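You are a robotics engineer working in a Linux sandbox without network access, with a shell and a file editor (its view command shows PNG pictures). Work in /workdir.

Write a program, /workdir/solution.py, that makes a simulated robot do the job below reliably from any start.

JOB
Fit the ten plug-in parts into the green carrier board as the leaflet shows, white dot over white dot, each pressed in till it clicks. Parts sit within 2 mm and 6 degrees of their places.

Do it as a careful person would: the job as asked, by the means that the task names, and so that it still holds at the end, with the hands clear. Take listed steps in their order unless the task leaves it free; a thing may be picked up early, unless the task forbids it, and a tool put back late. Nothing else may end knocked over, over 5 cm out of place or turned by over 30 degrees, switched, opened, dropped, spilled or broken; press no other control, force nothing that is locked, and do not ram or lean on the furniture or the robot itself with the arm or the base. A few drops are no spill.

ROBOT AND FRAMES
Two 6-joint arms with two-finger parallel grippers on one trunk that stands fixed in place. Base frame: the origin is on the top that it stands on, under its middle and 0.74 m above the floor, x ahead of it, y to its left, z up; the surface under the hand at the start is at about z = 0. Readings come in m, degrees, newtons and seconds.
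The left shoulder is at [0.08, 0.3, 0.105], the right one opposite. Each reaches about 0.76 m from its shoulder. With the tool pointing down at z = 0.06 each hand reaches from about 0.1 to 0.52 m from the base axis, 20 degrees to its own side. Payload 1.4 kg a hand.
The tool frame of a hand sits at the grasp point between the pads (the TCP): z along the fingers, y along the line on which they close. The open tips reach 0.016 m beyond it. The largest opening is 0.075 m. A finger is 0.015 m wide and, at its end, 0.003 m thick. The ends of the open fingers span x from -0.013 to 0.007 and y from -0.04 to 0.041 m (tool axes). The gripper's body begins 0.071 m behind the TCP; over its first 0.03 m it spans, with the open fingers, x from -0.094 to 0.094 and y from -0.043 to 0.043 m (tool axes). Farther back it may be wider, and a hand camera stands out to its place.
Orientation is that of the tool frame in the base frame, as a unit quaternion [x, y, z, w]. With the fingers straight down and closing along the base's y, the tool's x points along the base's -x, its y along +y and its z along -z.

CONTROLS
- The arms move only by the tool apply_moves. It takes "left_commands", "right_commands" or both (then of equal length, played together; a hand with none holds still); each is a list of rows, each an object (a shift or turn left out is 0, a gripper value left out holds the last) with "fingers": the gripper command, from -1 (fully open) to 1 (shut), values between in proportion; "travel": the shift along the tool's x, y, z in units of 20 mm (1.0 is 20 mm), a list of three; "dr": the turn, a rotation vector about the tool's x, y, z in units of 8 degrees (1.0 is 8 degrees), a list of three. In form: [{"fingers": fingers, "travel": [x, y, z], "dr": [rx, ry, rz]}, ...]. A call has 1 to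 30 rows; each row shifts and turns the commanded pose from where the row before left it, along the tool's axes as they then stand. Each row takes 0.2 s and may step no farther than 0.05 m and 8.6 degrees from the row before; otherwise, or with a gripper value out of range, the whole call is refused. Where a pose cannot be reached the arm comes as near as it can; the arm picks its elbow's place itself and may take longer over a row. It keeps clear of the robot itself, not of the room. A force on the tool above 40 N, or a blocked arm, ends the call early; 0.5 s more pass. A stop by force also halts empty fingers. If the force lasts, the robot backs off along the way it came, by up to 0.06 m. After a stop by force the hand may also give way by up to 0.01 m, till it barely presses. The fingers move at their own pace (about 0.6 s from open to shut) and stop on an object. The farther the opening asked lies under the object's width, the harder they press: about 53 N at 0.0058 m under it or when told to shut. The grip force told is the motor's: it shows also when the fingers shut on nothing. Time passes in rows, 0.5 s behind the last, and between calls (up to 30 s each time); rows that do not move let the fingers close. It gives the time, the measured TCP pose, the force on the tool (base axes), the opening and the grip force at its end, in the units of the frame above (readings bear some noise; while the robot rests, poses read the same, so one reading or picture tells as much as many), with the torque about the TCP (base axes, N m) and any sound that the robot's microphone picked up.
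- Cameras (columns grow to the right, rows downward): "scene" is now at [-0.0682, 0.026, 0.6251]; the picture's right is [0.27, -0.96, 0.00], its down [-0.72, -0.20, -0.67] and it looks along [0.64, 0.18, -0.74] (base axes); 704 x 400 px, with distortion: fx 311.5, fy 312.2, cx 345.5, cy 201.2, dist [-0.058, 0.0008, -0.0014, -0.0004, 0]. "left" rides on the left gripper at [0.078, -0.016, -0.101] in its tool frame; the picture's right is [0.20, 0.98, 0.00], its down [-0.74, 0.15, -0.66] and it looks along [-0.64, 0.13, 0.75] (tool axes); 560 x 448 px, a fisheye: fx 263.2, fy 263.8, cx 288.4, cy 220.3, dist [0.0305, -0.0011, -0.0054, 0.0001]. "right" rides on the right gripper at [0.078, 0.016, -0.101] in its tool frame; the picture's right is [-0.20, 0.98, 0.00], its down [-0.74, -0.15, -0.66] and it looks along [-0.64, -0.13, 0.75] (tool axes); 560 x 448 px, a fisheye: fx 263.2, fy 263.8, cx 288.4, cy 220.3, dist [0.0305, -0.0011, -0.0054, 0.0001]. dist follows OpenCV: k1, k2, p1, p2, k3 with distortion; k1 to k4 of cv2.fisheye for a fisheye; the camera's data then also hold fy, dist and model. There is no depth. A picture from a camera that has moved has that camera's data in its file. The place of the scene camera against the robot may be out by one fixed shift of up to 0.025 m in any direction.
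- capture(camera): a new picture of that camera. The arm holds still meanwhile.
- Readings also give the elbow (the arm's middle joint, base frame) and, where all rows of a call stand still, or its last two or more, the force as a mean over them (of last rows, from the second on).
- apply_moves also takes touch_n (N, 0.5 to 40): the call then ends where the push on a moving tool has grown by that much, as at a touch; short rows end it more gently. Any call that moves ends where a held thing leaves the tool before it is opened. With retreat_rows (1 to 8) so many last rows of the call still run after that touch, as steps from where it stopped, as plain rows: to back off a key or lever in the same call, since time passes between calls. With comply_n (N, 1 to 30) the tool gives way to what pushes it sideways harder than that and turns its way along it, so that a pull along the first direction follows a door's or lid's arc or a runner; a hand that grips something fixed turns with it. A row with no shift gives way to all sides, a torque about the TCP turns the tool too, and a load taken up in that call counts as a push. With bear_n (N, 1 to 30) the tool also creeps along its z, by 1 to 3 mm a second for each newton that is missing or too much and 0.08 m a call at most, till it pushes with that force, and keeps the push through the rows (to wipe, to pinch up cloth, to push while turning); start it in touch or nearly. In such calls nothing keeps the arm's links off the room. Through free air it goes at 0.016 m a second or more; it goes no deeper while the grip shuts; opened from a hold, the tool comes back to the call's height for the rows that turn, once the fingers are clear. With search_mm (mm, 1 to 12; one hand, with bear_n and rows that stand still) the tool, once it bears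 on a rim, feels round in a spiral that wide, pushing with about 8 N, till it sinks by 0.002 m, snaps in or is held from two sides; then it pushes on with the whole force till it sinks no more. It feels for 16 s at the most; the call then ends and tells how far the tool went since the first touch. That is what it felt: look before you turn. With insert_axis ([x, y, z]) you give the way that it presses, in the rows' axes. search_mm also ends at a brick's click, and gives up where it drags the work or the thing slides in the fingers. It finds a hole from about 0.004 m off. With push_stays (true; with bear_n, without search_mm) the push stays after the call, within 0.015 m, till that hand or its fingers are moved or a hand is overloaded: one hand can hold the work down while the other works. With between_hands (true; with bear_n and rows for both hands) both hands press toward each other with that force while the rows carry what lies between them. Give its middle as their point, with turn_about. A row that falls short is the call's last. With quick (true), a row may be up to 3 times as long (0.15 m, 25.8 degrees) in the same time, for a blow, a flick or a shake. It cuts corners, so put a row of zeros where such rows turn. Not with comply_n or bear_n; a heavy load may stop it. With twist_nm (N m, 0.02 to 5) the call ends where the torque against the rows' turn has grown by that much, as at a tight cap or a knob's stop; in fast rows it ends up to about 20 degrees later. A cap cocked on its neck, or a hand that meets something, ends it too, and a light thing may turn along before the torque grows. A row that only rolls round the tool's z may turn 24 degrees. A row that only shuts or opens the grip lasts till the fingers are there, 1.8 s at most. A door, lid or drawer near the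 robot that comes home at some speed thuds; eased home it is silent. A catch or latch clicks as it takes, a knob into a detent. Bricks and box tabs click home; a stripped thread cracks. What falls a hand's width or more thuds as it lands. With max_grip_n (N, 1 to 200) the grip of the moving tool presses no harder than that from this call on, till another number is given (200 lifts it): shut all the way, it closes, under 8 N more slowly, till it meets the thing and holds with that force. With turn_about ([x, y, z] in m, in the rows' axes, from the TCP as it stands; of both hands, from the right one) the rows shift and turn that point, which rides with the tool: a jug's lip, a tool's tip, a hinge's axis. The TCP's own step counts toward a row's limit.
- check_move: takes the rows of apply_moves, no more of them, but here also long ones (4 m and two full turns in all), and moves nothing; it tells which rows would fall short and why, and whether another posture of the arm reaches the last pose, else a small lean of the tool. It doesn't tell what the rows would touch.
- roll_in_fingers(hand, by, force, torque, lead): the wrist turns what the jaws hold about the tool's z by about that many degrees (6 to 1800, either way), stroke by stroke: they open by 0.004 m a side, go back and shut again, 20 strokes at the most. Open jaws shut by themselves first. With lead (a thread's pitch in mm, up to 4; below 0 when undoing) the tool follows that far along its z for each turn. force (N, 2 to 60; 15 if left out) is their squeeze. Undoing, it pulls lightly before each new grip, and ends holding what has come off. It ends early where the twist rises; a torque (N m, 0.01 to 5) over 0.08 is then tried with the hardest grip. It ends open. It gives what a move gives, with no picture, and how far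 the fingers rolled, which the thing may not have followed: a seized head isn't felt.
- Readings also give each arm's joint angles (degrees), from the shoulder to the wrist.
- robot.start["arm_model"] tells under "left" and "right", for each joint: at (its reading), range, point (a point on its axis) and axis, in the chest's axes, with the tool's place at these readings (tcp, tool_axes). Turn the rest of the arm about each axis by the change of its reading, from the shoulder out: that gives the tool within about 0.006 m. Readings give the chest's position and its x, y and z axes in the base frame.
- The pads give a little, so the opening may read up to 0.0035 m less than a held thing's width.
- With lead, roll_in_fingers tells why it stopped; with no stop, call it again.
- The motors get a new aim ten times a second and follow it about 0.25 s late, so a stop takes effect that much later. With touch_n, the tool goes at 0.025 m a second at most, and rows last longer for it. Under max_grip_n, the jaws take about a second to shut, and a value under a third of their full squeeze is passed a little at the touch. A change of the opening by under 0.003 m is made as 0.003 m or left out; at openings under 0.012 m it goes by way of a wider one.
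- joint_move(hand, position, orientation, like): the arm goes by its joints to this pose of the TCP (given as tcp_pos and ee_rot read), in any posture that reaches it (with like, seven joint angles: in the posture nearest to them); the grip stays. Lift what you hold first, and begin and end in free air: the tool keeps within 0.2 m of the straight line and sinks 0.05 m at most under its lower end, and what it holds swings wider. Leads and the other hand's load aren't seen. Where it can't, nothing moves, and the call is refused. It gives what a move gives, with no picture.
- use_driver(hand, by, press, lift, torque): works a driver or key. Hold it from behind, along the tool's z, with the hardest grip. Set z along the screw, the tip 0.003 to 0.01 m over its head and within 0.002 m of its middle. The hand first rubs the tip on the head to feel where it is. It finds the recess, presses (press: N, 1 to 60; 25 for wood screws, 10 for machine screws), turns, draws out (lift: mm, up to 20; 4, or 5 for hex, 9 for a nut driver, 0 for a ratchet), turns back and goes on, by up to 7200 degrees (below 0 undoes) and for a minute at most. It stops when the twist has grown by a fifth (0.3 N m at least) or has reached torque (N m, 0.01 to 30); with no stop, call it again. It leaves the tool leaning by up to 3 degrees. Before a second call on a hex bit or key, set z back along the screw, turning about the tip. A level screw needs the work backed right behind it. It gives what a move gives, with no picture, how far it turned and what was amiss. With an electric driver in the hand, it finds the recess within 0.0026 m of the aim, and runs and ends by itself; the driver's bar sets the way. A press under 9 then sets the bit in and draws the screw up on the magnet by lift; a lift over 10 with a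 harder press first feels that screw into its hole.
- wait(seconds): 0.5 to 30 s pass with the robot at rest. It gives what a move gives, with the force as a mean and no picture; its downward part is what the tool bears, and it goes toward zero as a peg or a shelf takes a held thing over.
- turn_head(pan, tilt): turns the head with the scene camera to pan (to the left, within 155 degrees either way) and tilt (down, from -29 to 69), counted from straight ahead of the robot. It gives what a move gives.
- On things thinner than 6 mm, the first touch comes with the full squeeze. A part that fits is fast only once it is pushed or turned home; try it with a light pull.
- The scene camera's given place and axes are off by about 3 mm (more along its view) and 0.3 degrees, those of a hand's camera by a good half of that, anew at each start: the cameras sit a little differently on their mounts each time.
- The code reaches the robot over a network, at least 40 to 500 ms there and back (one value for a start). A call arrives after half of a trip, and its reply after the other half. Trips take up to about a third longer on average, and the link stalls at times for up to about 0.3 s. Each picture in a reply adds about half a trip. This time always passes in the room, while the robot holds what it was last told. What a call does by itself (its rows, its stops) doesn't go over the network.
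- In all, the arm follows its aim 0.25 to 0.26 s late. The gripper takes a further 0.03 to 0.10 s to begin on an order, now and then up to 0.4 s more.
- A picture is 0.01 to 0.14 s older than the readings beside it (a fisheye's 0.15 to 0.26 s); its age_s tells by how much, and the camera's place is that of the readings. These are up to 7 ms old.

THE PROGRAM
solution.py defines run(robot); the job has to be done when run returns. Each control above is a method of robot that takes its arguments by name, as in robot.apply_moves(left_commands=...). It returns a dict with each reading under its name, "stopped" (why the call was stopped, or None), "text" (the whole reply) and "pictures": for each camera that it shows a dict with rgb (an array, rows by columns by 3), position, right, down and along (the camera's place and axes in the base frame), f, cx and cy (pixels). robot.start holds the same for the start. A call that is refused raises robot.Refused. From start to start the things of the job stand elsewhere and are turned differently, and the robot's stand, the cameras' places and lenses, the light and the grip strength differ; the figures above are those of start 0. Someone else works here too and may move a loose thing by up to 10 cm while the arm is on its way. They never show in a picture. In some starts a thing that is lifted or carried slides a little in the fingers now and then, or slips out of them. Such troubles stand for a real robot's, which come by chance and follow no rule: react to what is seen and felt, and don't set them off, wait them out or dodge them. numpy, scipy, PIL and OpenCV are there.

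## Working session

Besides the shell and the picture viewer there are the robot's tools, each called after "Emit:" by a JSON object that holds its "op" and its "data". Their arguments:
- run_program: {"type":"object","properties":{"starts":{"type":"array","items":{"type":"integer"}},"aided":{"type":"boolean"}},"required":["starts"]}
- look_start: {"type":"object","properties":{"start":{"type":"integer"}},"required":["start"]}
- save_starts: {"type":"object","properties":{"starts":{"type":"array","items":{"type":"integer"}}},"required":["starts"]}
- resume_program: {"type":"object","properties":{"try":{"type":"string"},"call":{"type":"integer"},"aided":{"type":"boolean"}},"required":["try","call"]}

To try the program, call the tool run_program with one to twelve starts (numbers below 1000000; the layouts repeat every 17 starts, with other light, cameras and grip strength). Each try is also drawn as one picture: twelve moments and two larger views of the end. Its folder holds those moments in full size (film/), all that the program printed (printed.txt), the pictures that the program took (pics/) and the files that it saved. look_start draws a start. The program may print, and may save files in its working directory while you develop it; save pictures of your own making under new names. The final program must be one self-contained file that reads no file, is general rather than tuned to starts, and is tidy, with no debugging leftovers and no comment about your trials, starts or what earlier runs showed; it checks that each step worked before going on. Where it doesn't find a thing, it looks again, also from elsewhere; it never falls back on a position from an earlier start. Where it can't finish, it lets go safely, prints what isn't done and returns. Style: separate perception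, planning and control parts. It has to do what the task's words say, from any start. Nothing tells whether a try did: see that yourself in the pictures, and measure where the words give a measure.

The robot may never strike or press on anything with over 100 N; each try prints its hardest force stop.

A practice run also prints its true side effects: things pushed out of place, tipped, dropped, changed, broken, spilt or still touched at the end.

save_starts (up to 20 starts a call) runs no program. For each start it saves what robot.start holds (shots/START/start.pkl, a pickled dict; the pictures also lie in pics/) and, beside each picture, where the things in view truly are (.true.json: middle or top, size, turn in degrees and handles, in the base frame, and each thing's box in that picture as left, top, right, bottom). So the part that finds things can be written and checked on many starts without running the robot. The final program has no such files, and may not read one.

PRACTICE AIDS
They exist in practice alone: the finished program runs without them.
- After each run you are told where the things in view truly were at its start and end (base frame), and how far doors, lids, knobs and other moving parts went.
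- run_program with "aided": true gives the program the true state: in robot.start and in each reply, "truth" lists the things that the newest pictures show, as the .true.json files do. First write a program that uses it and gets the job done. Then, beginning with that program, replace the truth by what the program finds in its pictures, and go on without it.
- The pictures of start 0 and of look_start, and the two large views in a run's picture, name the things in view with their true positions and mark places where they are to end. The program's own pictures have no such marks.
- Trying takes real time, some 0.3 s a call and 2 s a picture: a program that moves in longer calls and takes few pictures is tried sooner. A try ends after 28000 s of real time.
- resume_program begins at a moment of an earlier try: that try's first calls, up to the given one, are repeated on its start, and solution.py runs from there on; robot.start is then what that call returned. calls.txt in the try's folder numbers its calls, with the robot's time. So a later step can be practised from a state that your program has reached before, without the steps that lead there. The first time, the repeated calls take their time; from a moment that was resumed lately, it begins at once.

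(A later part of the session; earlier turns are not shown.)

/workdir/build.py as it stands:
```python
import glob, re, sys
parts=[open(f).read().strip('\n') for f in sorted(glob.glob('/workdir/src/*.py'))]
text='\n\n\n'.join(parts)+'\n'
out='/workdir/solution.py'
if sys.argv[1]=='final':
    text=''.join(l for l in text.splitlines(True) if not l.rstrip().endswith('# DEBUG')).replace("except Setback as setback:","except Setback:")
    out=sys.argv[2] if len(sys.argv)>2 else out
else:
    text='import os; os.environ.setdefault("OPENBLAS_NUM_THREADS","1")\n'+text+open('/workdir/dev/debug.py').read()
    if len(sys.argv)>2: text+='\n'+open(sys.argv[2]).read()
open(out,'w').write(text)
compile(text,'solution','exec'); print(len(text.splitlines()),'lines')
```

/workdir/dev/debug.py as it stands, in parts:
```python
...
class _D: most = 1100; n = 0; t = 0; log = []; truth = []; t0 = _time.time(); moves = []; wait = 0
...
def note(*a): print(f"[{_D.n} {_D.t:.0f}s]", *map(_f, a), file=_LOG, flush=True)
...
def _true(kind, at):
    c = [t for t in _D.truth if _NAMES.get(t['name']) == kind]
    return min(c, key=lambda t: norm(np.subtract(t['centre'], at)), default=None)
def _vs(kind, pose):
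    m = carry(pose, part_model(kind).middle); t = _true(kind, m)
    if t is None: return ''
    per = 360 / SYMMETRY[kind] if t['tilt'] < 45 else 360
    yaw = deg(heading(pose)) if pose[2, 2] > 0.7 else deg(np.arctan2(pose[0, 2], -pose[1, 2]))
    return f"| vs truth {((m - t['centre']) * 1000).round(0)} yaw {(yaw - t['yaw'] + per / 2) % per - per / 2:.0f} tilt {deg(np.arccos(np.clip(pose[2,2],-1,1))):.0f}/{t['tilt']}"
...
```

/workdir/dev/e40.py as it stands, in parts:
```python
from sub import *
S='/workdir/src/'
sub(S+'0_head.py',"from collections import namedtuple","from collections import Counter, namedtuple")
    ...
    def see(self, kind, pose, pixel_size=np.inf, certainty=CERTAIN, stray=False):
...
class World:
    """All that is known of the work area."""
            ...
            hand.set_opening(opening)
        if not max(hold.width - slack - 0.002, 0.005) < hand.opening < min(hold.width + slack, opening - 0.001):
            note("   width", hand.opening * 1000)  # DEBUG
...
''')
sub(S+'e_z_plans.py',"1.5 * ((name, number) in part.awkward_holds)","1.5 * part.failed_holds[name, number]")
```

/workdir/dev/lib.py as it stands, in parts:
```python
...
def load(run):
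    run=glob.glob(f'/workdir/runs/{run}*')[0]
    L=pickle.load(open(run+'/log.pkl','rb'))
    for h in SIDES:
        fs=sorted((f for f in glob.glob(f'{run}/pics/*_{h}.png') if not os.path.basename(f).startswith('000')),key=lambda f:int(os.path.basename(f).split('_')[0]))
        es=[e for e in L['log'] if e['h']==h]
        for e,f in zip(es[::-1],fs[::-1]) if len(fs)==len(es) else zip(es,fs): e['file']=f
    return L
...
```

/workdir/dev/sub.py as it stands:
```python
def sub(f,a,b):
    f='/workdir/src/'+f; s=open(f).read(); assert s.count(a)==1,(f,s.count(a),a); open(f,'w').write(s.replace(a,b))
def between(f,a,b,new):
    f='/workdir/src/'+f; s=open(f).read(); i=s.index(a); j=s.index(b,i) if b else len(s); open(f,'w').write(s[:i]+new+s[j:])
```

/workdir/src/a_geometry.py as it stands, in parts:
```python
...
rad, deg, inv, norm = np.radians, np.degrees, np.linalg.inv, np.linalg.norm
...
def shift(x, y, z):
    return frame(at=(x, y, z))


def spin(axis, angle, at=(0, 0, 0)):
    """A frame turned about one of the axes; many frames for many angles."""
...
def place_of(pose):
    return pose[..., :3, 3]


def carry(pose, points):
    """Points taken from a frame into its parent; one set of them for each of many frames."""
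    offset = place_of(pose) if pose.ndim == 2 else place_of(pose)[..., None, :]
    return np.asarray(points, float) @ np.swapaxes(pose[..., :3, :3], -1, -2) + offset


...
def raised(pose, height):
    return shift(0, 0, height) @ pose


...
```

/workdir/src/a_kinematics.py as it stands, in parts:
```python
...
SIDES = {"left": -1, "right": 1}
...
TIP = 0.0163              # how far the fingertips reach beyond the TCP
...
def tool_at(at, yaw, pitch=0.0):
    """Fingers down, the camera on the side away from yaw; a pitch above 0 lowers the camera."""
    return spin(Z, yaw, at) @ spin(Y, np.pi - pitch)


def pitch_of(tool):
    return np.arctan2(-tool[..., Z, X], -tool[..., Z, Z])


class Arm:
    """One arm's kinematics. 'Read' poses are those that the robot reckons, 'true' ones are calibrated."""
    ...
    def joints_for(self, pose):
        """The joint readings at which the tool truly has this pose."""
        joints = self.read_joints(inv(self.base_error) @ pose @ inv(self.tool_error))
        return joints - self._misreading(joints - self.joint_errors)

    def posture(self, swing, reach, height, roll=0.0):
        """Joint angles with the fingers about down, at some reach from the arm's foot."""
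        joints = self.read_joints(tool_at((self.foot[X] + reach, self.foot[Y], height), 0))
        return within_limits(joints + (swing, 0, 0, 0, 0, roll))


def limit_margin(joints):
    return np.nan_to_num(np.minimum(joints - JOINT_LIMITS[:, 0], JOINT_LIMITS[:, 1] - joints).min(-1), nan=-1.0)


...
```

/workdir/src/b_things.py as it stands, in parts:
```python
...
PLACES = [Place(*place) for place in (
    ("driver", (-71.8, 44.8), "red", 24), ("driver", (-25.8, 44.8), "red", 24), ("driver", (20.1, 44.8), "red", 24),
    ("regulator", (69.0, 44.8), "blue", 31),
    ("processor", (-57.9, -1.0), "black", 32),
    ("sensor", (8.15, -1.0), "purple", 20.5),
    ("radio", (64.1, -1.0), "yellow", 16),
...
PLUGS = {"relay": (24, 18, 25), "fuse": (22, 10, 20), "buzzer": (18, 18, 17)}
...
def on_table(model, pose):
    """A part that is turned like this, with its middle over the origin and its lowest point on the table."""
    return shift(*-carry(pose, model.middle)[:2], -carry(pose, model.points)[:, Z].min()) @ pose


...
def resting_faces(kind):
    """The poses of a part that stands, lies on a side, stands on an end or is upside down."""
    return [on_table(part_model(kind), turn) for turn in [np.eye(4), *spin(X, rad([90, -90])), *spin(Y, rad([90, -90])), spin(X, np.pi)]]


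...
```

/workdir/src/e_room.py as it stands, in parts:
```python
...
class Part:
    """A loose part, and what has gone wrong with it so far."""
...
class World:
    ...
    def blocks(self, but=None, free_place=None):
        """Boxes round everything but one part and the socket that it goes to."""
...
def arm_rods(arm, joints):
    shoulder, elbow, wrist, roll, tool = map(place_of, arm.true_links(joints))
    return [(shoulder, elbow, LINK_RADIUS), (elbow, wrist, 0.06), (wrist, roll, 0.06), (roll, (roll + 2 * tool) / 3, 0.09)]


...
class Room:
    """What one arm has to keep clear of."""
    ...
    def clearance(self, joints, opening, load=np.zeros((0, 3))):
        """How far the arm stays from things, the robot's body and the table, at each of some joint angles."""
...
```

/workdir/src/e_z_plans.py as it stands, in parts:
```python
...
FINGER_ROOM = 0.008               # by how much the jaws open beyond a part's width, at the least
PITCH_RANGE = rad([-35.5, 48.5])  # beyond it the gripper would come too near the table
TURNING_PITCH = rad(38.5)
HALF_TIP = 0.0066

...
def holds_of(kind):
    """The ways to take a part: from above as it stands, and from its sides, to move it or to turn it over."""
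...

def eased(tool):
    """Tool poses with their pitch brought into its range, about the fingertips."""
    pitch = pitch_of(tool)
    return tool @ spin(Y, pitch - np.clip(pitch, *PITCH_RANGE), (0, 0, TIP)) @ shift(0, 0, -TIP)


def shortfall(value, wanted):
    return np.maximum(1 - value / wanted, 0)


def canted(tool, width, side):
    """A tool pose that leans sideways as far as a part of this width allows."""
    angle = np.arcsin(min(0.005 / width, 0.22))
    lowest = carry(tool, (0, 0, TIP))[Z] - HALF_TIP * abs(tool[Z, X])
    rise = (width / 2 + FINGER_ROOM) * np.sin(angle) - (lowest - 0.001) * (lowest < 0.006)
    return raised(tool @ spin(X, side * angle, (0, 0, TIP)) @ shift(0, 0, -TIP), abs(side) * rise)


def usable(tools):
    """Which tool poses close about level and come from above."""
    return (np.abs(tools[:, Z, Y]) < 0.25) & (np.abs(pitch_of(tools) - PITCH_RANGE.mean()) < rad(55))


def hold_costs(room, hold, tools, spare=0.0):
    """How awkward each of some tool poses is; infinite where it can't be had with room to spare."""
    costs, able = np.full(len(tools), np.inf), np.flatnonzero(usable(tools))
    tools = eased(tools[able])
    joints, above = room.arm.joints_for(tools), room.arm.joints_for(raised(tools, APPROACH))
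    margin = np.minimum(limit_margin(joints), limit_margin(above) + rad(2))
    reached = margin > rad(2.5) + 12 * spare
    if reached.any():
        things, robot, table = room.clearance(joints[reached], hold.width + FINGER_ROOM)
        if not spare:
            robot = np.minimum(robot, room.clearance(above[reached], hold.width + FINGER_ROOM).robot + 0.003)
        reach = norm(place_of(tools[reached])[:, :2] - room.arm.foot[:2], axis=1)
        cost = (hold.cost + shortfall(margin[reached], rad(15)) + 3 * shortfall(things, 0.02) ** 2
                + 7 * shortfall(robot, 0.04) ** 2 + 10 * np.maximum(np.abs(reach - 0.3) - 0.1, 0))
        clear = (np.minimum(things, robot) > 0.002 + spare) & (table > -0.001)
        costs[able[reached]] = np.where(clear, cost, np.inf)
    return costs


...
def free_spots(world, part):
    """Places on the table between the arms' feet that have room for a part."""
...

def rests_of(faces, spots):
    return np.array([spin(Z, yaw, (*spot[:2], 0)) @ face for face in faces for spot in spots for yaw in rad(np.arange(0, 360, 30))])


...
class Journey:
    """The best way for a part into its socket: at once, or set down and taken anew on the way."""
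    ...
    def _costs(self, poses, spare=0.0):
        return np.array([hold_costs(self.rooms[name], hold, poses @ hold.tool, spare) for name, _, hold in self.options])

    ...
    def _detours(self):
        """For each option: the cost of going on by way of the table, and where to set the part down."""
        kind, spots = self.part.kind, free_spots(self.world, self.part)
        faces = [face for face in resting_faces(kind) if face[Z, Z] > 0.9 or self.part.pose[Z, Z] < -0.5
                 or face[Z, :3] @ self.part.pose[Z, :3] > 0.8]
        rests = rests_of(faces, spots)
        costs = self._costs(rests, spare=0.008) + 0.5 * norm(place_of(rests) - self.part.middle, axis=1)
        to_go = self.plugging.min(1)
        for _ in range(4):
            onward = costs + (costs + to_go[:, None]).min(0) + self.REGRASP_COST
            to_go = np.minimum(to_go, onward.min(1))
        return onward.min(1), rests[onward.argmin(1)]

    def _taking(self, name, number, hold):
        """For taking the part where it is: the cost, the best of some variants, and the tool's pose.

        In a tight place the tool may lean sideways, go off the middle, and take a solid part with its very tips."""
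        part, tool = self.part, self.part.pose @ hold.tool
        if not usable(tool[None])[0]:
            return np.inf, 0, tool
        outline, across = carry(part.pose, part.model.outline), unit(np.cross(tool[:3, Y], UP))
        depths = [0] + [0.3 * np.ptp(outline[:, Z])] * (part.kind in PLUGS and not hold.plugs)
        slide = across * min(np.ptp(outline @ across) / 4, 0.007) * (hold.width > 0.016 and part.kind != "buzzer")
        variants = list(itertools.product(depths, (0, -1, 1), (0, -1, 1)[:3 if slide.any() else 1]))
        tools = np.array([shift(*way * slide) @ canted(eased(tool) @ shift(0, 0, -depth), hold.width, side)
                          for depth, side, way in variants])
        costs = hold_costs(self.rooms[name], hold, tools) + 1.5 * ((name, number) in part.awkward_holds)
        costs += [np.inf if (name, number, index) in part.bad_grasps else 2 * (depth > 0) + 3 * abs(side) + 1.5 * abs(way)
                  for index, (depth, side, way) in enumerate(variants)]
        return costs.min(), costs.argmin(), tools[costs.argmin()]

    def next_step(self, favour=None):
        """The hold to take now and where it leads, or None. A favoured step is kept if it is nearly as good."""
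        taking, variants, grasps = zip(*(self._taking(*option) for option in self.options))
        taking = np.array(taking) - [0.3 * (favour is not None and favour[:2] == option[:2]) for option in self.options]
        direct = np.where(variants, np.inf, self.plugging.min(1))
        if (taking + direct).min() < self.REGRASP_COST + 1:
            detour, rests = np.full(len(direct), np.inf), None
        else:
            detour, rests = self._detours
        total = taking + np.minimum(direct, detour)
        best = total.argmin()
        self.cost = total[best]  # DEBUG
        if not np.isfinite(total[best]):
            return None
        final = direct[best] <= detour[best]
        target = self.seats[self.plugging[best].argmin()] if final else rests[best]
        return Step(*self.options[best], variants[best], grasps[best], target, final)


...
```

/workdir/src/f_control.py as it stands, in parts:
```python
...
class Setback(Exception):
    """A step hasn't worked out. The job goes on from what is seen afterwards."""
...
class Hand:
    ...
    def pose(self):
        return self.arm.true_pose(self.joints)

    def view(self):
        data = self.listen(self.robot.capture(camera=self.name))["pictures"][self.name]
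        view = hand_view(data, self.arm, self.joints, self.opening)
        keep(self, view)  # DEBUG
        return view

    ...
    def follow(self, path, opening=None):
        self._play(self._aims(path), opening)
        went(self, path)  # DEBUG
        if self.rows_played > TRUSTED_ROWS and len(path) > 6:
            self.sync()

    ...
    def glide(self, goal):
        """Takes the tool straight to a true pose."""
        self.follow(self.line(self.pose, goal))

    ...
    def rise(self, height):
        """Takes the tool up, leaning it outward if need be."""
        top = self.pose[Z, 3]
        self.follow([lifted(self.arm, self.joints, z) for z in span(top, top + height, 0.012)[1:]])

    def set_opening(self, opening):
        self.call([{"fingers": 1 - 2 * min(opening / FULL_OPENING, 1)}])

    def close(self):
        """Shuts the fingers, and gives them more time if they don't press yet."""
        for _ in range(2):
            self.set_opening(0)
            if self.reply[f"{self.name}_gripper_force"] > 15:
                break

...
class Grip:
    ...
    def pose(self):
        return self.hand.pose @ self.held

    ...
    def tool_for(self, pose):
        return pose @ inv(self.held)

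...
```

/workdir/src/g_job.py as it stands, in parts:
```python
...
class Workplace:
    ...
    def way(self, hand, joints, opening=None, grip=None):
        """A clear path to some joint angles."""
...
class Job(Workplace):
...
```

```bash
cd /workdir/dev && sed -i "s#^S='/workdir/src/'#S=''#" e40.py && sed -i 's/< hand.opening < min(hold.width + slack, opening - 0.001):/< hand.opening < hold.width + slack:/' e40.py && python e40.py && cat > e41.py <<'EOF'
from sub import *
P='e_z_plans.py'
sub(P,'''TURNING_PITCH = rad(38.5)
''','''PITCH_SLACK = rad(25)             # by how much a hold may be off its planned pitch
TURNING_PITCH = rad(38.5)
''')
between(P,'def eased(','def shortfall(','''def excess_pitch(tool):
    return pitch_of(tool) - np.clip(pitch_of(tool), *PITCH_RANGE)


def eased(tool):
    """Tool poses with their pitch brought into its range, about the fingertips."""
    return tool @ spin(Y, excess_pitch(tool), (0, 0, TIP)) @ shift(0, 0, -TIP)


''')
between(P,'def canted(','def hold_costs(','''def canted(tool, width, side):
    """A tool pose that leans sideways as far as a part of this width allows, with its fingertips off the table."""
    angle, finger = side * np.arcsin(min(0.005 / width, 0.22)), width / 2 + FINGER_ROOM
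    lowest = carry(tool, (0, 0, TIP))[Z] - HALF_TIP * abs(tool[Z, X])
    tool = tool @ spin(X, angle, (0, 0, TIP)) @ shift(0, 0, -TIP)
    wanted = finger * abs(tool[Z, Y]) + 0.001
    return raised(tool, finger * np.sin(abs(angle)) if lowest > 0.006 else wanted - lowest if side else max(wanted - lowest, 0))


def strain(tools):
    """What it costs that tool poses don't close level or don't come from above; infinite if they are too far from that."""
    cant, excess = np.abs(tools[..., Z, Y]), np.abs(excess_pitch(tools)) / PITCH_SLACK
    return np.where((cant < 0.5) & (excess < 1), 4 * excess ** 2 + 6 * np.maximum(cant - 0.25, 0), np.inf)


''')
between(P,'def hold_costs(','    joints, above','''def hold_costs(room, hold, tools, spare=0.0):
    """How awkward each of some tool poses is; infinite where it can't be had with room to spare."""
    costs, strains = np.full(len(tools), np.inf), strain(tools)
    able = np.flatnonzero(np.isfinite(strains))
    tools = eased(tools[able])
''')
sub(P,"costs[able[reached]] = np.where(clear, cost, np.inf)\n    return costs","costs[able[reached]] = np.where(clear, cost, np.inf)\n    return costs + strains")
between(P,'        kind, spots = self.part.kind','        costs = self._costs(rests','''        part, upright = self.part, self.part.pose[Z, Z]
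        faces = resting_faces(part.kind)[:5 if upright < -0.7 else 1] + [on_table(part.model, part.pose)] * int(upright < 0.99)
        rests = rests_of(faces, free_spots(self.world, part))
''')
sub(P,"norm(place_of(rests) - self.part.middle, axis=1)","norm(place_of(rests) - part.middle, axis=1)")
sub(P,"        if not usable(tool[None])[0]:\n","        if np.isinf(strain(tool)):\n")
sub(P,"depths = [0] + [0.3 * np.ptp(outline[:, Z])] * (part.kind in PLUGS and not hold.plugs)",
 "depths = [0] + [0.3 * np.ptp(outline[:, Z]) if part.kind in PLUGS else 0.003] * int(not part.stands or (part.kind in PLUGS and not hold.plugs))")
sub(P,"costs = hold_costs(self.rooms[name], hold, tools) + 1.5","costs = hold_costs(self.rooms[name], hold, tools) + strain(tool) + 1.5")
sub(P,"direct = np.where(variants, np.inf, self.plugging.min(1))","direct = np.where(np.equal(variants, 0) & self.part.stands, self.plugging.min(1), np.inf)")
open('debug.py','a').write('''
def strayed(job, views, kind, pose):
    note('   STRAY', len(views), 'views', kind, pose, '' if pose is None else _vs(kind, pose))
    _D.log.append(dict(n=_D.n, h='stray', kind=kind, pose=pose, board=job.world.board, seated=set(job.world.seated), cameras=[v.camera for v in views]))
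''')
EOF
python e41.py; cat > p6.py <<'EOF'
from lib import *
PARK=rad(-80),0.22,0.15
arms={h:Arm(h) for h in SIDES}
for f in sorted(glob.glob('/workdir/tmp/stray_*.pkl')):
    w0,k,p=pickle.load(open(f,'rb')); w=World(w0.board,w0.leaflet); w.seated=w0.seated
    part=Part().see(k,p,0,stray=True); w.loose.append(part)
    place=[i for i in range(10) if PLACES[i].kind==k and i not in w.seated][0]; txt=''; t0=time.time()
    for n in range(5):
        rooms={h:Room(a,w.blocks(part,None if part.stray else place),arm_rods(arms[o],arms[o].posture(*PARK))) for (h,a),o in zip(arms.items(),list(arms)[::-1])}
        j=Journey(w,part,place,rooms); s=j.next_step()
        if s is None: txt+='NONE'; break
        t2=s.target@s.hold.tool
        txt+=f'[{s.hand[0]} {s.number}.{s.variant} w{s.hold.width*1000:.0f} c{deg(s.grasp[2,1]):.0f} p{deg(pitch_of(part.pose@s.hold.tool)):.0f}>{deg(pitch_of(t2)):.0f} up{s.target[2,2]:.1f} cost {j.cost:.1f}] '
        if s.final: break
        part.see(k,s.target)
    print(os.path.basename(f),len(w.seated),'tilt %.0f'%deg(np.arccos(p[2,2])),(carry(inv(w.board)@p,part.model.middle)*1000).round(),txt,f'{time.time()-t0:.0f}s',flush=True)
EOF
python p6.py
```

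```text
stray_10_radio.pkl 5 tilt 150 [ 60. -14.   9.] [l 24.6 w38 c5 p43>-18 up0.0 cost 16.8] [l 31.0 w38 c0 p-38>52 up1.0 cost 7.7] [r 7.0 w20 c0 p-0>-0 up1.0 cost 1.7]  3s
stray_11_buzzer.pkl 5 tilt 87 [ 24. -19.   7.] [l 5.0 w18 c-0 p69>-18 up1.0 cost 10.6] [l 0.0 w18 c0 p-0>-0 up1.0 cost 0.6]  2s
stray_12_driver.pkl 0 tilt 111 [38. 28. 11.] [l 27.3 w28 c7 p-39>72 up1.0 cost 14.4] [l 1.0 w15 c0 p-0>-0 up1.0 cost 0.8]  1s
stray_12_radio.pkl 0 tilt 32 [78. 67.  6.] [r 34.0 w38 c21 p14>38 up1.0 cost 11.1] [r 7.0 w20 c0 p-0>-0 up1.0 cost 1.7]  1s
stray_12_sensor.pkl 0 tilt 2 [-28.  20.   9.] [r 1.0 w10 c1 p2>-0 up1.0 cost 5.1] [r 1.0 w10 c0 p-0>-0 up1.0 cost 0.4]  1s
stray_14_fuse.pkl 4 tilt 93 [-21.  27.  12.] [l 83.9 w20 c3 p21>21 up-0.1 cost 14.8] [l 66.0 w10 c-3 p55>-38 up1.0 cost 6.8] [l 6.0 w10 c0 p-0>-0 up1.0 cost 0.5]  3s
stray_14_processor.pkl 4 tilt 1 [ 63. -43.   7.] [l 0.0 w56 c1 p0>-0 up1.0 cost 7.3] [l 6.0 w26 c0 p-0>-0 up1.0 cost 1.7]  1s
stray_14_sensor.pkl 4 tilt 127 [-44. -23.   9.] [r 58.1 w18 c-0 p-55>72 up1.0 cost 15.5] [l 1.0 w10 c0 p-0>-0 up1.0 cost 0.4]  1s
stray_16_buzzer.pkl 7 tilt 88 [-19.  16.  10.] [l 125.1 w17 c10 p-0>-0 up0.0 cost 15.4] [l 59.0 w18 c0 p49>-38 up1.0 cost 6.3] [l 0.0 w18 c0 p-0>-0 up1.0 cost 0.6]  4s
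stray_16_fuse.pkl 7 tilt 132 [ 26. -28.   6.] [l 17.9 w22 c7 p24>24 up-0.7 cost 19.5] [l 14.0 w22 c-7 p-60>72 up1.0 cost 11.2] [l 6.0 w10 c0 p-0>-0 up1.0 cost 0.5]  2s
stray_16_relay.pkl 7 tilt 89 [-71.  21.  13.] NONE 1s
stray_9_processor.pkl 3 tilt 8 [ 20. -33.  10.] [l 1.0 w56 c7 p-1>-0 up1.0 cost 7.2] [l 6.0 w26 c0 p-0>-0 up1.0 cost 1.7]  1s
```

```bash
cd /workdir/dev && cat > p7.py <<'EOF'
from lib import *
PARK=rad(-80),0.22,0.15
arms={h:Arm(h) for h in SIDES}
w0,k,p=pickle.load(open('/workdir/tmp/stray_16_relay.pkl','rb')); w=World(w0.board,w0.leaflet); w.seated=w0.seated
part=Part().see(k,p,0,stray=True); w.loose.append(part)
print(inv(w.board)@p)
rooms={h:Room(a,w.blocks(part),arm_rods(arms[o],arms[o].posture(*PARK))) for (h,a),o in zip(arms.items(),list(arms)[::-1])}
out=[]
for h,room in rooms.items():
  for i,hold in enumerate(holds_of(k)):
    t=p@hold.tool
    if np.isinf(strain(t)): continue
    for d in (0,0.005,0.008):
      for side in (0,-1,1):
        tt=canted(eased(t)@shift(0,0,-d),hold.width,side); q=room.arm.joints_for(tt)
        if limit_margin(q)<0.04: continue
        for room_ in (0.008,0.005):
            out.append((room.clearance(q[None],hold.width+room_).things[0]*1000,h,i,hold.width,d,side,room_,round(deg(pitch_of(tt)))))
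for o in sorted(out,reverse=True)[:25]: print(o)
EOF
python p7.py
```

```text
[[-0.023  0.011  1.    -0.083]
 [-0.69  -0.724 -0.007  0.021]
 [ 0.723 -0.69   0.024  0.013]
 [ 0.     0.     0.     1.   ]]
(np.float64(8.942981886694776), 'left', 117, 0.025, 0.008, 1, 0.008, -8)
(np.float64(8.326941696136714), 'left', 117, 0.025, 0.008, 1, 0.005, -8)
(np.float64(8.210901131655483), 'left', 117, 0.025, 0.008, -1, 0.005, -8)
(np.float64(8.14332315715639), 'left', 89, 0.025, 0.008, 1, 0.008, 5)
(np.float64(8.101832937574278), 'left', 89, 0.025, 0.008, 1, 0.005, 5)
(np.float64(8.06990512241755), 'left', 117, 0.025, 0.008, -1, 0.008, -8)
(np.float64(7.965393922054429), 'left', 117, 0.025, 0.008, 0, 0.008, -8)
(np.float64(7.604087154372405), 'left', 89, 0.025, 0.008, -1, 0.005, 5)
(np.float64(7.516205587925569), 'left', 89, 0.025, 0.008, -1, 0.008, 5)
(np.float64(7.460409472507283), 'left', 117, 0.025, 0.008, 0, 0.005, -8)
(np.float64(7.037466568565635), 'left', 89, 0.025, 0.008, 0, 0.008, 5)
(np.float64(7.030944307297137), 'left', 89, 0.025, 0.008, 0, 0.005, 5)
(np.float64(6.339354776186948), 'left', 117, 0.025, 0.005, 1, 0.005, -8)
(np.float64(6.310865203486653), 'left', 117, 0.025, 0.005, 1, 0.008, -8)
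(np.float64(6.238412505745949), 'left', 117, 0.025, 0.005, -1, 0.005, -8)
(np.float64(6.138837504163229), 'left', 117, 0.025, 0.005, -1, 0.008, -8)
(np.float64(5.857202244412954), 'left', 85, 0.025, 0.008, -1, 0.005, 26)
(np.float64(5.856176113094488), 'right', 85, 0.025, 0.008, -1, 0.005, 26)
(np.float64(5.755630379601954), 'left', 89, 0.025, 0.005, -1, 0.005, 5)
(np.float64(5.744835476986012), 'left', 85, 0.025, 0.008, -1, 0.008, 26)
(np.float64(5.743936244685066), 'right', 85, 0.025, 0.008, -1, 0.008, 26)
(np.float64(5.6558532840277564), 'left', 89, 0.025, 0.005, 1, 0.005, 5)
(np.float64(5.650877955621704), 'left', 117, 0.025, 0.005, 0, 0.008, -8)
(np.float64(5.613468353464157), 'left', 85, 0.025, 0.008, 1, 0.005, 26)
(np.float64(5.603370878435964), 'left', 89, 0.025, 0.005, -1, 0.008, 5)
```

```bash
cd /workdir/dev && cat > e42.py <<'EOF'
from sub import *
P='e_z_plans.py'
between(P,'        part, upright = self.part','        costs = self._costs(rests','''        part = self.part
        rests = rests_of(ways_to_rest(part), free_spots(self.world, part))
''')
sub(P,'def rests_of(','''def ways_to_rest(part):
    """How a part may be set down on its way: upright, about as it lies, or on any side if it is upside down."""
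    faces, up = resting_faces(part.kind), part.pose[Z, :3]
    if part.kind in PLUGS:
        return [face for face in faces if face[Z, Z] > 0.9 or up[Z] < -0.7 or face[Z, :3] @ up > 0.55]
    return faces[:5 if up[Z] < -0.7 else 1] + [on_table(part.model, part.pose)] * int(up[Z] < 0.99)


def rests_of(''')
EOF
python e42.py; python p6.py; python plan_test.py "range(17)" 2>&1 | cut -c1-330
```

```text
stray_10_radio.pkl 5 tilt 150 [ 60. -14.   9.] [l 24.6 w38 c5 p43>-18 up0.0 cost 16.8] [l 31.0 w38 c0 p-38>52 up1.0 cost 7.7] [r 7.0 w20 c0 p-0>-0 up1.0 cost 1.7]  3s
stray_11_buzzer.pkl 5 tilt 87 [ 24. -19.   7.] [l 5.0 w18 c-0 p69>-18 up1.0 cost 10.6] [l 0.0 w18 c0 p-0>-0 up1.0 cost 0.6]  2s
stray_12_driver.pkl 0 tilt 111 [38. 28. 11.] [l 27.3 w28 c7 p-39>72 up1.0 cost 14.4] [l 1.0 w15 c0 p-0>-0 up1.0 cost 0.8]  1s
stray_12_radio.pkl 0 tilt 32 [78. 67.  6.] [r 34.0 w38 c21 p14>38 up1.0 cost 11.1] [r 7.0 w20 c0 p-0>-0 up1.0 cost 1.7]  1s
stray_12_sensor.pkl 0 tilt 2 [-28.  20.   9.] [r 1.0 w10 c1 p2>-0 up1.0 cost 5.1] [r 1.0 w10 c0 p-0>-0 up1.0 cost 0.4]  1s
stray_14_fuse.pkl 4 tilt 93 [-21.  27.  12.] [l 83.9 w20 c3 p21>18 up0.0 cost 14.6] [l 66.0 w10 c0 p52>-38 up1.0 cost 6.6] [l 6.0 w10 c0 p-0>-0 up1.0 cost 0.5]  3s
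stray_14_processor.pkl 4 tilt 1 [ 63. -43.   7.] [l 0.0 w56 c1 p0>-0 up1.0 cost 7.3] [l 6.0 w26 c0 p-0>-0 up1.0 cost 1.7]  1s
stray_14_sensor.pkl 4 tilt 127 [-44. -23.   9.] [r 58.1 w18 c-0 p-55>72 up1.0 cost 15.5] [l 1.0 w10 c0 p-0>-0 up1.0 cost 0.4]  1s
stray_16_buzzer.pkl 7 tilt 88 [-19.  16.  10.] [l 125.1 w17 c10 p-0>-0 up0.0 cost 15.5] [l 59.0 w18 c0 p52>-38 up1.0 cost 6.4] [l 0.0 w18 c0 p-0>-0 up1.0 cost 0.6]  4s
stray_16_fuse.pkl 7 tilt 132 [ 26. -28.   6.] [l 17.9 w22 c7 p24>-18 up0.0 cost 14.7] [l 18.0 w22 c0 p-38>52 up1.0 cost 6.3] [l 0.0 w22 c0 p-0>-0 up1.0 cost 0.5]  3s
stray_16_relay.pkl 7 tilt 89 [-71.  21.  13.] [l 81.2 w25 c-1 p44>-0 up0.0 cost 13.4] [l 66.0 w18 c0 p52>-38 up1.0 cost 6.2] [l 0.0 w24 c0 p-0>-0 up1.0 cost 0.4]  3s
stray_9_processor.pkl 3 tilt 8 [ 20. -33.  10.] [l 1.0 w56 c7 p-1>-0 up1.0 cost 7.2] [l 6.0 w26 c0 p-0>-0 up1.0 cost 1.7]  1s
start 0 board [0.309 0.198 0.018] -90 10 parts
    driv:l(0.4)  | driv:l(0.3)  | driv:l(0.4)  | regu:l-18>-18(9.8) l  | proc:l(1.7)  | sens:l(0.7)  | radi:l(2.3)  | buzz:l(2.1)  | rela:Cl-36>48(12.2) l  | fuse:l(9.7) l-36>48 l  7.6
start 1 board [0.285 0.001 0.018] -90 10 parts
    driv:l(0.4)  | driv:Cl(8.2) l  | driv:r(0.3)  | regu:r-18>-18(7.5) r  | proc:r(4.8) l  | sens:r(0.6)  | radi:r(4.5)  | buzz:r(0.8)  | rela:r-36>48(6.2) r  | fuse:l18>18(10.3) l-36>48 l  10.1
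start 2 board [0.304 0.277 0.018] -90 10 parts
    driv:l(0.3)  | driv:l(3.6)  | driv:l(0.6)  | regu:l(2.0)  | proc:l(2.2)  | sens:l(0.4)  | radi:l(1.7)  | buzz:l(0.7)  | rela:l-36>48(6.4) l  | fuse:l48>-36(8.2) l  5.6
start 3 board [0.307 0.114 0.018] -90 9 parts
    driv:l(0.3)  | driv:l(1.3)  | driv:r(3.2) l  | regu:l(1.7)  | proc:l(5.2)  | sens:l(4.7) l  | radi:l(1.7)  | buzz:l(0.6)  | rela:l(8.7) r-36>48 l  | fuse:missing 7.1
start 4 board [0.33  0.102 0.018] -90 10 parts
    driv:l(1.1)  | driv:l(1.6)  | driv:r(3.1) l  | regu:r(4.7) l  | proc:l(2.1)  | sens:l(0.4)  | radi:r(4.7)  | buzz:r(0.7)  | rela:l(12.1) l48>-36 l  | fuse:l(10.7) l48>-36 l  10.3
start 5 board [0.319 0.11  0.018] -90 10 parts
    driv:l18>18(4.8) l  | driv:l18>18(4.6) l  | driv:r(3.1) l  | regu:l18>18(5.9) l  | proc:l(2.6)  | sens:l(0.4)  | radi:l18>18(6.0) l  | buzz:r(0.7)  | rela:r-36>48(6.9) l  | fuse:r(9.0) r-36>48 l  10.6
start 6 board [ 0.332 -0.019  0.018] -90 10 parts
    driv:r(4.4) l  | driv:l(1.2)  | driv:r(0.6)  | regu:l(9.4) r  | proc:r(2.6)  | sens:l(1.1)  | radi:r(3.1)  | buzz:r(0.8)  | rela:r-36>48(6.6) l  | fuse:l-18>49(7.3) l  6.9
start 7 board [ 0.299 -0.007  0.018] -90 10 parts
    driv:l(0.3)  | driv:l(4.9)  | driv:r(0.4)  | regu:l(4.2) r  | proc:r(2.3)  | sens:l(0.6)  | radi:r(2.0)  | buzz:r(0.6)  | rela:r-18>49(7.2) r  | fuse:l(9.3) l48>-36 l  7.9
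start 8 board [0.309 0.299 0.018] -90 10 parts
    driv:l(0.3)  | driv:l(0.5)  | driv:l(0.3)  | regu:l(3.6)  | proc:l(1.7)  | sens:l(0.4)  | radi:l(5.2)  | buzz:l(0.6)  | rela:r-36>48(6.2) l  | fuse:l48>-36(6.3) l  6.1
start 9 board [0.306 0.078 0.018] -90 10 parts
    driv:l(0.7)  | driv:l(0.3)  | driv:r(3.0) l  | regu:l(5.7) l  | proc:l(1.7)  | sens:l(0.4)  | radi:l(2.9)  | buzz:r(0.6)  | rela:r48>-36(6.3) l  | fuse:l(9.0) l-36>48 l  8.2
start 10 board [0.328 0.006 0.018] -90 10 parts
    driv:l(0.3)  | driv:l(0.7)  | driv:r(1.5)  | regu:l(4.4) r  | proc:r(4.5) l  | sens:r18>18(5.0) r  | radi:r(1.7)  | buzz:r(3.5)  | rela:r48>-36(6.8) r  | fuse:l-18>49(8.9) r  9.0
start 11 board [0.26  0.105 0.018] -90 9 parts
    driv:l(4.5)  | driv:r(3.0) l  | driver:missing | regu:l-18>-18(12.4) l  | proc:l(3.2)  | sens:l(0.4)  | radi:l(3.0)  | buzz:r(0.6)  | rela:l38>-36(7.7) l  | fuse:l-36>48(7.7) l  7.9
start 12 board [ 0.301 -0.053  0.018] -90 10 parts
    driv:r(1.1)  | driv:r(4.5) r  | driv:r(0.3)  | regu:l(4.6) r  | proc:r(4.2) r  | sens:r(2.4)  | radi:r(4.5) r  | buzz:r(0.6)  | rela:r-18>-18(12.3) r-36>48 r  | fuse:l48>-36(7.2) l  9.8
start 13 board [0.32  0.157 0.018] -90 10 parts
    driv:l(0.3)  | driv:l(0.3)  | driv:l(1.2)  | regu:l(1.8)  | proc:l(5.6) l  | sens:l(1.7)  | radi:r(5.6) l  | buzz:r(1.6)  | rela:l(13.0) r48>-36 l  | fuse:l-18>49(8.3) l  8.4
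start 14 board [0.3   0.09  0.018] -90 10 parts
    driv:l(2.7)  | driv:l(0.3)  | driv:r(3.1) l  | regu:l(5.1) l  | proc:r(4.5) l  | sens:l(0.9)  | radi:r(2.5)  | buzz:r(0.6)  | rela:r(8.7) r-36>48 l  | fuse:l-36>48(6.4) l  8.9
start 15 board [ 0.317 -0.024  0.018] -90 10 parts
    driv:l(0.3)  | driv:l(1.4)  | driv:r(0.4)  | regu:l(4.8) r  | proc:r(8.3) l  | sens:r18>18(5.5) r  | radi:r(1.7)  | buzz:r(0.6)  | rela:r48>-36(6.9) r  | fuse:l-36>48(6.5) l  7.4
start 16 board [0.317 0.074 0.018] -90 10 parts
    driv:l(0.3)  | driv:l18>18(4.1) l  | driv:r(2.9) l  | regu:l(2.2)  | proc:r(4.4) l  | sens:l(0.8)  | radi:r(2.1)  | buzz:r(0.6)  | rela:l-18>49(8.3) l  | fuse:r18>18(11.8) r-36>48 l  8.9
```

```bash
cd /workdir/dev && python - <<'EOF'
from sub import *
sub('e_z_plans.py',"4 * excess ** 2 + 6","12 * excess ** 2 + 6")
EOF
cat > x_drops2.py <<'EOF'
_bring = Job.bring
def _dropping(self, grip, target):
    hand, part = grip.hand, grip.part
    if not hasattr(self, 'rng'):
        s = self.robot.start
        self.rng = np.random.default_rng(int(abs(s['left_tcp_pos'][0]) * 1e4 + abs(s['right_tcp_pos'][2]) * 1e4 * 7) + _SEED)
        self.todo = dict(zip(self.rng.choice(10, _COUNT, replace=False).tolist(), self.rng.permutation(['board', 'board', 'table', 'socket'])))
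        note('DROPS', list(self.todo.items()))
    rng, final = self.rng, target[Z, 3] > 0.017 and target[Z, Z] > 0.9
    how = self.todo.pop(len(self.world.seated), None) if final else None
    if how is None: return _bring(self, grip, target)
    if how == 'socket':
        _bring(self, grip, target)
        hand.glide(shift(*rng.uniform(-0.004, 0.004, 2), 0.015) @ grip.tool_for(target))
    else:
        if how == 'board':
            at = carry(self.world.board, (rng.uniform(-0.11, 0.11), rng.uniform(-0.08, 0.08), 0.055))
            qs = hand.arm.joints_for(np.array([tool_at(at + (0, 0, 0.016), y, rad(rng.choice([-20, 0, 0, 20]))) for y in rng.uniform(-3.14, 3.14, 60)]))
        else:
            qs = hand.arm.joints_for(np.array([tool_at((*place_of(hand.pose)[:2] + rng.uniform(-0.03, 0.03, 2), 0.075), y, rad(rng.choice([-60, -45, 60, 70]))) for y in rng.uniform(-3.14, 3.14, 90)]))
        qs = qs[limit_margin(qs) > rad(3)]
        if not len(qs): return _bring(self, grip, target)
        c = self.room(hand, part).clearance(qs, 0.04); ok = np.flatnonzero((c.things > 0.015) & (c.robot > 0.03) & (c.table > 0.02))
        if not len(ok): return _bring(self, grip, target)
        hand.follow(self.way(hand, qs[ok[0]], grip=grip))
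    hand.set_opening(hand.opening + 0.02); hand.rise(0.02); hand.close(); hand.view()
    t = _true(part.kind, place_of(hand.pose)); note('DROPPED', part.kind, how, t and (t['centre'], t['tilt']))
    raise Setback('dropped on purpose')
Job.bring = _dropping
_SEED, _COUNT, _D.most = 0, 3, 1500
EOF
cd .. && python build.py dev dev/x_drops2.py && cat dev/sum.sh dev/brief.sh
```

```text
2496 lines
#!/bin/bash
# notable events of a run
for d in /workdir/runs/$1*; do echo "== $(basename $d): $(tail -3 $d/printed.txt | tr '\n' ' ' | cut -c1-150)"; grep -h "SETBACK\|trouble\|no plan\|bad hold\|Traceback\|Error\|CUT\|REFUSED\|pop\|thud\|stopped\|wide\|in hand: none\|out of reach" $d/log.txt | sed -E "s/ +/ /g; s/ F \[[^]]*\]//" | cut -c1-${W:-150} | head -${N:-12}; done
#!/bin/bash
# compact view of a run's log
grep -v "sync': 1\|   mount\|calibrate [0-9]" /workdir/runs/$1*/log.txt | sed -E "s/ +/ /g; s/ F \[[^]]*\]//; s/call (left|right) [0-9]+ //; s/\[\('[a-z]{3}'.*\)\] //" | cut -c1-${W:-170}
```

Emit:
{"op": "run_program", "data": {"starts": [4,2,7,8,13,15], "aided": true}}

```text
start 4: the program ran to its end; ended at 1450 s after 806 calls; force stops 0; side effects: none; picture: runs/032_start4/film.png
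truly, at the start (base frame, m): motor driver module middle [0.438, 0.19, 0.011], turned 96.0 degrees; motor driver module middle [0.183, 0.24, 0.011], turned -175.0 degrees; motor driver module middle [0.424, -0.142, 0.011], turned 36.0 degrees; regulator module middle [0.333, -0.093, 0.01], turned -92.0 degrees; processor module middle [0.175, 0.006, 0.007], turned 48.0 degrees; motion sensor module middle [0.418, 0.323, 0.009], turned -1.0 degrees; radio module middle [0.138, -0.179, 0.01], turned -37.0 degrees; power relay middle [0.436, 0.083, 0.009], turned -44.0 degrees; fuse cartridge middle [0.362, 0.237, 0.005], turned 78.0 degrees; round buzzer middle [0.236, -0.108, 0.009], turned 26.0 degrees; leaflet middle [0.594, 0.005, 0.133], turned -96.0 degrees
truly, at the end (base frame, m): motor driver module middle [0.361, 0.162, 0.028], turned -90.0 degrees; motor driver module middle [0.361, 0.116, 0.028], turned -90.0 degrees; motor driver module middle [0.361, 0.07, 0.028], turned -90.0 degrees; regulator module middle [0.361, 0.021, 0.028], turned -90.0 degrees; processor module middle [0.315, 0.148, 0.025], turned -90.0 degrees; motion sensor module middle [0.315, 0.082, 0.027], turned -90.0 degrees; radio module middle [0.315, 0.026, 0.028], turned -90.0 degrees; power relay middle [0.271, 0.148, 0.03], turned 90.0 degrees; fuse cartridge middle [0.271, 0.09, 0.028], turned -90.0 degrees; round buzzer middle [0.271, 0.032, 0.026], turned 87.0 degrees
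All ten parts are fitted.
{'SETBACK': 4, ' miss ': 1, '40 N': 1, 'DROPPED': 3}
real 761 waiting 524 cpu 181 MB 372 calls 806 sim 1450.0

start 2: the program ran to its end; ended at 987 s after 604 calls; force stops 0; side effects: none; picture: runs/032_start2/film.png
truly, at the start (base frame, m): motor driver module middle [0.291, 0.455, 0.011], turned 102.0 degrees; motor driver module middle [0.16, 0.228, 0.011], turned -16.0 degrees; motor driver module middle [0.072, 0.114, 0.011], turned -62.0 degrees; regulator module middle [0.463, 0.439, 0.01], turned -69.0 degrees; processor module middle [0.134, 0.447, 0.007], turned -33.0 degrees; motion sensor module middle [0.103, 0.57, 0.009], turned 53.0 degrees; radio module middle [0.174, 0.003, 0.01], turned -177.0 degrees; power relay middle [0.456, 0.208, 0.009], turned -12.0 degrees; fuse cartridge middle [0.482, 0.493, 0.005], turned -63.0 degrees; round buzzer middle [0.415, 0.105, 0.009], turned 65.0 degrees; leaflet middle [0.613, 0.294, 0.133], turned -89.0 degrees
truly, at the end (base frame, m): motor driver module middle [0.361, 0.362, 0.028], turned -90.0 degrees; motor driver module middle [0.361, 0.316, 0.028], turned -90.0 degrees; motor driver module middle [0.361, 0.27, 0.028], turned -90.0 degrees; regulator module middle [0.361, 0.221, 0.028], turned -91.0 degrees; processor module middle [0.315, 0.348, 0.025], turned -90.0 degrees; motion sensor module middle [0.315, 0.282, 0.027], turned -90.0 degrees; radio module middle [0.315, 0.226, 0.028], turned -90.0 degrees; power relay middle [0.271, 0.348, 0.03], turned 89.0 degrees; fuse cartridge middle [0.271, 0.29, 0.028], turned -90.0 degrees; round buzzer middle [0.271, 0.232, 0.026], turned -113.0 degrees
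All ten parts are fitted.
{'SETBACK': 4, ' miss ': 2, 'DROPPED': 3}
real 580 waiting 380 cpu 142 MB 370 calls 604 sim 987.2

start 7: the program ran to its end; ended at 1244 s after 769 calls; force stops 0; side effects: none; picture: runs/032_start7/film.png
truly, at the start (base frame, m): motor driver module middle [0.284, 0.17, 0.011], turned -119.0 degrees; motor driver module middle [0.102, 0.169, 0.011], turned -100.0 degrees; motor driver module middle [0.379, -0.23, 0.011], turned 154.0 degrees; regulator module middle [0.16, -0.04, 0.01], turned 28.0 degrees; processor module middle [0.439, -0.183, 0.007], turned -64.0 degrees; motion sensor module middle [0.472, 0.266, 0.009], turned 94.0 degrees; radio module middle [0.264, -0.295, 0.01], turned 169.0 degrees; power relay middle [0.318, -0.276, 0.009], turned 121.0 degrees; fuse cartridge middle [0.445, 0.115, 0.005], turned 96.0 degrees; round buzzer middle [0.268, -0.22, 0.009], turned 124.0 degrees; leaflet middle [0.605, -0.07, 0.133], turned -88.0 degrees
truly, at the end (base frame, m): motor driver module middle [0.361, 0.062, 0.028], turned -90.0 degrees; motor driver module middle [0.361, -0.03, 0.028], turned -90.0 degrees; motor driver module middle [0.361, 0.016, 0.028], turned -90.0 degrees; regulator module middle [0.361, -0.079, 0.028], turned -90.0 degrees; processor module middle [0.315, 0.048, 0.025], turned -90.0 degrees; motion sensor module middle [0.315, -0.018, 0.027], turned -90.0 degrees; radio module middle [0.315, -0.074, 0.028], turned -91.0 degrees; power relay middle [0.271, 0.048, 0.03], turned -90.0 degrees; fuse cartridge middle [0.271, -0.01, 0.028], turned -90.0 degrees; round buzzer middle [0.271, -0.068, 0.026], turned 122.0 degrees
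All ten parts are fitted.
{'SETBACK': 4, ' miss ': 6, 'DROPPED': 3}
real 637 waiting 476 cpu 126 MB 370 calls 769 sim 1243.9

start 8: the program ran to its end; ended at 1213 s after 712 calls; force stops 0; side effects: none; picture: runs/032_start8/film.png
truly, at the start (base frame, m): motor driver module middle [0.299, 0.547, 0.011], turned 99.0 degrees; motor driver module middle [0.421, 0.313, 0.011], turned 31.0 degrees; motor driver module middle [0.307, 0.093, 0.011], turned -92.0 degrees; regulator module middle [0.119, 0.448, 0.01], turned 84.0 degrees; processor module middle [0.349, 0.019, 0.007], turned -58.0 degrees; motion sensor module middle [0.326, 0.599, 0.009], turned 85.0 degrees; radio module middle [0.188, 0.219, 0.01], turned 110.0 degrees; power relay middle [0.122, 0.078, 0.009], turned 67.0 degrees; fuse cartridge middle [0.454, 0.248, 0.005], turned -33.0 degrees; round buzzer middle [0.364, 0.115, 0.009], turned 113.0 degrees; leaflet middle [0.61, 0.315, 0.133], turned -92.0 degrees
truly, at the end (base frame, m): motor driver module middle [0.361, 0.27, 0.028], turned -90.0 degrees; motor driver module middle [0.361, 0.362, 0.028], turned -90.0 degrees; motor driver module middle [0.361, 0.316, 0.028], turned -90.0 degrees; regulator module middle [0.361, 0.221, 0.028], turned -90.0 degrees; processor module middle [0.315, 0.348, 0.026], turned -90.0 degrees; motion sensor module middle [0.315, 0.282, 0.027], turned -90.0 degrees; radio module middle [0.315, 0.226, 0.028], turned -90.0 degrees; power relay middle [0.271, 0.348, 0.03], turned -90.0 degrees; fuse cartridge middle [0.271, 0.29, 0.028], turned 90.0 degrees; round buzzer middle [0.271, 0.232, 0.026], turned -67.0 degrees
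All ten parts are fitted.
{'SETBACK': 4, ' miss ': 6, '40 N': 1, 'DROPPED': 3}
real 681 waiting 459 cpu 166 MB 372 calls 712 sim 1212.8

start 13: the program ran to its end; ended at 1104 s after 667 calls; force stops 0; side effects: none; picture: runs/032_start13/film.png
truly, at the start (base frame, m): motor driver module middle [0.183, 0.09, 0.011], turned 87.0 degrees; motor driver module middle [0.337, 0.396, 0.011], turned 83.0 degrees; motor driver module middle [0.337, -0.082, 0.011], turned 106.0 degrees; regulator module middle [0.229, 0.392, 0.01], turned -48.0 degrees; processor module middle [0.461, 0.091, 0.007], turned 139.0 degrees; motion sensor module middle [0.243, 0.291, 0.009], turned 69.0 degrees; radio module middle [0.446, -0.067, 0.01], turned -139.0 degrees; power relay middle [0.308, 0.272, 0.009], turned 90.0 degrees; fuse cartridge middle [0.173, 0.207, 0.005], turned 36.0 degrees; round buzzer middle [0.376, -0.159, 0.009], turned -177.0 degrees; leaflet middle [0.615, 0.143, 0.133], turned -89.0 degrees
truly, at the end (base frame, m): motor driver module middle [0.361, 0.166, 0.028], turned -90.0 degrees; motor driver module middle [0.361, 0.212, 0.028], turned -90.0 degrees; motor driver module middle [0.361, 0.12, 0.028], turned -90.0 degrees; regulator module middle [0.361, 0.071, 0.028], turned -90.0 degrees; processor module middle [0.315, 0.198, 0.025], turned -90.0 degrees; motion sensor module middle [0.315, 0.132, 0.027], turned -90.0 degrees; radio module middle [0.315, 0.076, 0.028], turned -90.0 degrees; power relay middle [0.271, 0.198, 0.03], turned 90.0 degrees; fuse cartridge middle [0.271, 0.14, 0.028], turned 90.0 degrees; round buzzer middle [0.271, 0.082, 0.026], turned -83.0 degrees
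All ten parts are fitted.
{'SETBACK': 4, ' miss ': 4, 'DROPPED': 3}
real 556 waiting 434 cpu 85 MB 331 calls 667 sim 1104.2

start 15: the program ran to its end; ended at 1680 s after 884 calls; force stops 0; side effects: none; picture: runs/032_start15/film.png
truly, at the start (base frame, m): motor driver module middle [0.373, 0.151, 0.011], turned -126.0 degrees; motor driver module middle [0.178, 0.192, 0.011], turned 121.0 degrees; motor driver module middle [0.418, -0.226, 0.011], turned 111.0 degrees; regulator module middle [0.34, 0.315, 0.01], turned -137.0 degrees; processor module middle [0.222, -0.142, 0.007], turned 84.0 degrees; motion sensor module middle [0.475, 0.013, 0.009], turned -29.0 degrees; radio module middle [0.174, 0.014, 0.01], turned -78.0 degrees; power relay middle [0.443, -0.114, 0.009], turned -23.0 degrees; fuse cartridge middle [0.462, 0.232, 0.005], turned -24.0 degrees; round buzzer middle [0.194, -0.053, 0.009], turned 62.0 degrees; leaflet middle [0.611, -0.01, 0.133], turned -90.0 degrees
truly, at the end (base frame, m): motor driver module middle [0.361, 0.062, 0.028], turned -90.0 degrees; motor driver module middle [0.361, 0.016, 0.028], turned -90.0 degrees; motor driver module middle [0.361, -0.03, 0.028], turned -90.0 degrees; regulator module middle [0.361, -0.079, 0.028], turned -90.0 degrees; processor module middle [0.315, 0.048, 0.025], turned -90.0 degrees; motion sensor module middle [0.315, -0.018, 0.027], turned -90.0 degrees; radio module middle [0.315, -0.074, 0.028], turned -90.0 degrees; power relay middle [0.271, 0.048, 0.03], turned -90.0 degrees; fuse cartridge middle [0.271, -0.01, 0.028], turned 90.0 degrees; round buzzer middle [0.271, -0.068, 0.026], turned 106.0 degrees
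All ten parts are fitted.
{'SETBACK': 19, ' miss ': 6, 'DROPPED': 3}
real 833 waiting 574 cpu 210 MB 369 calls 884 sim 1680.3
```

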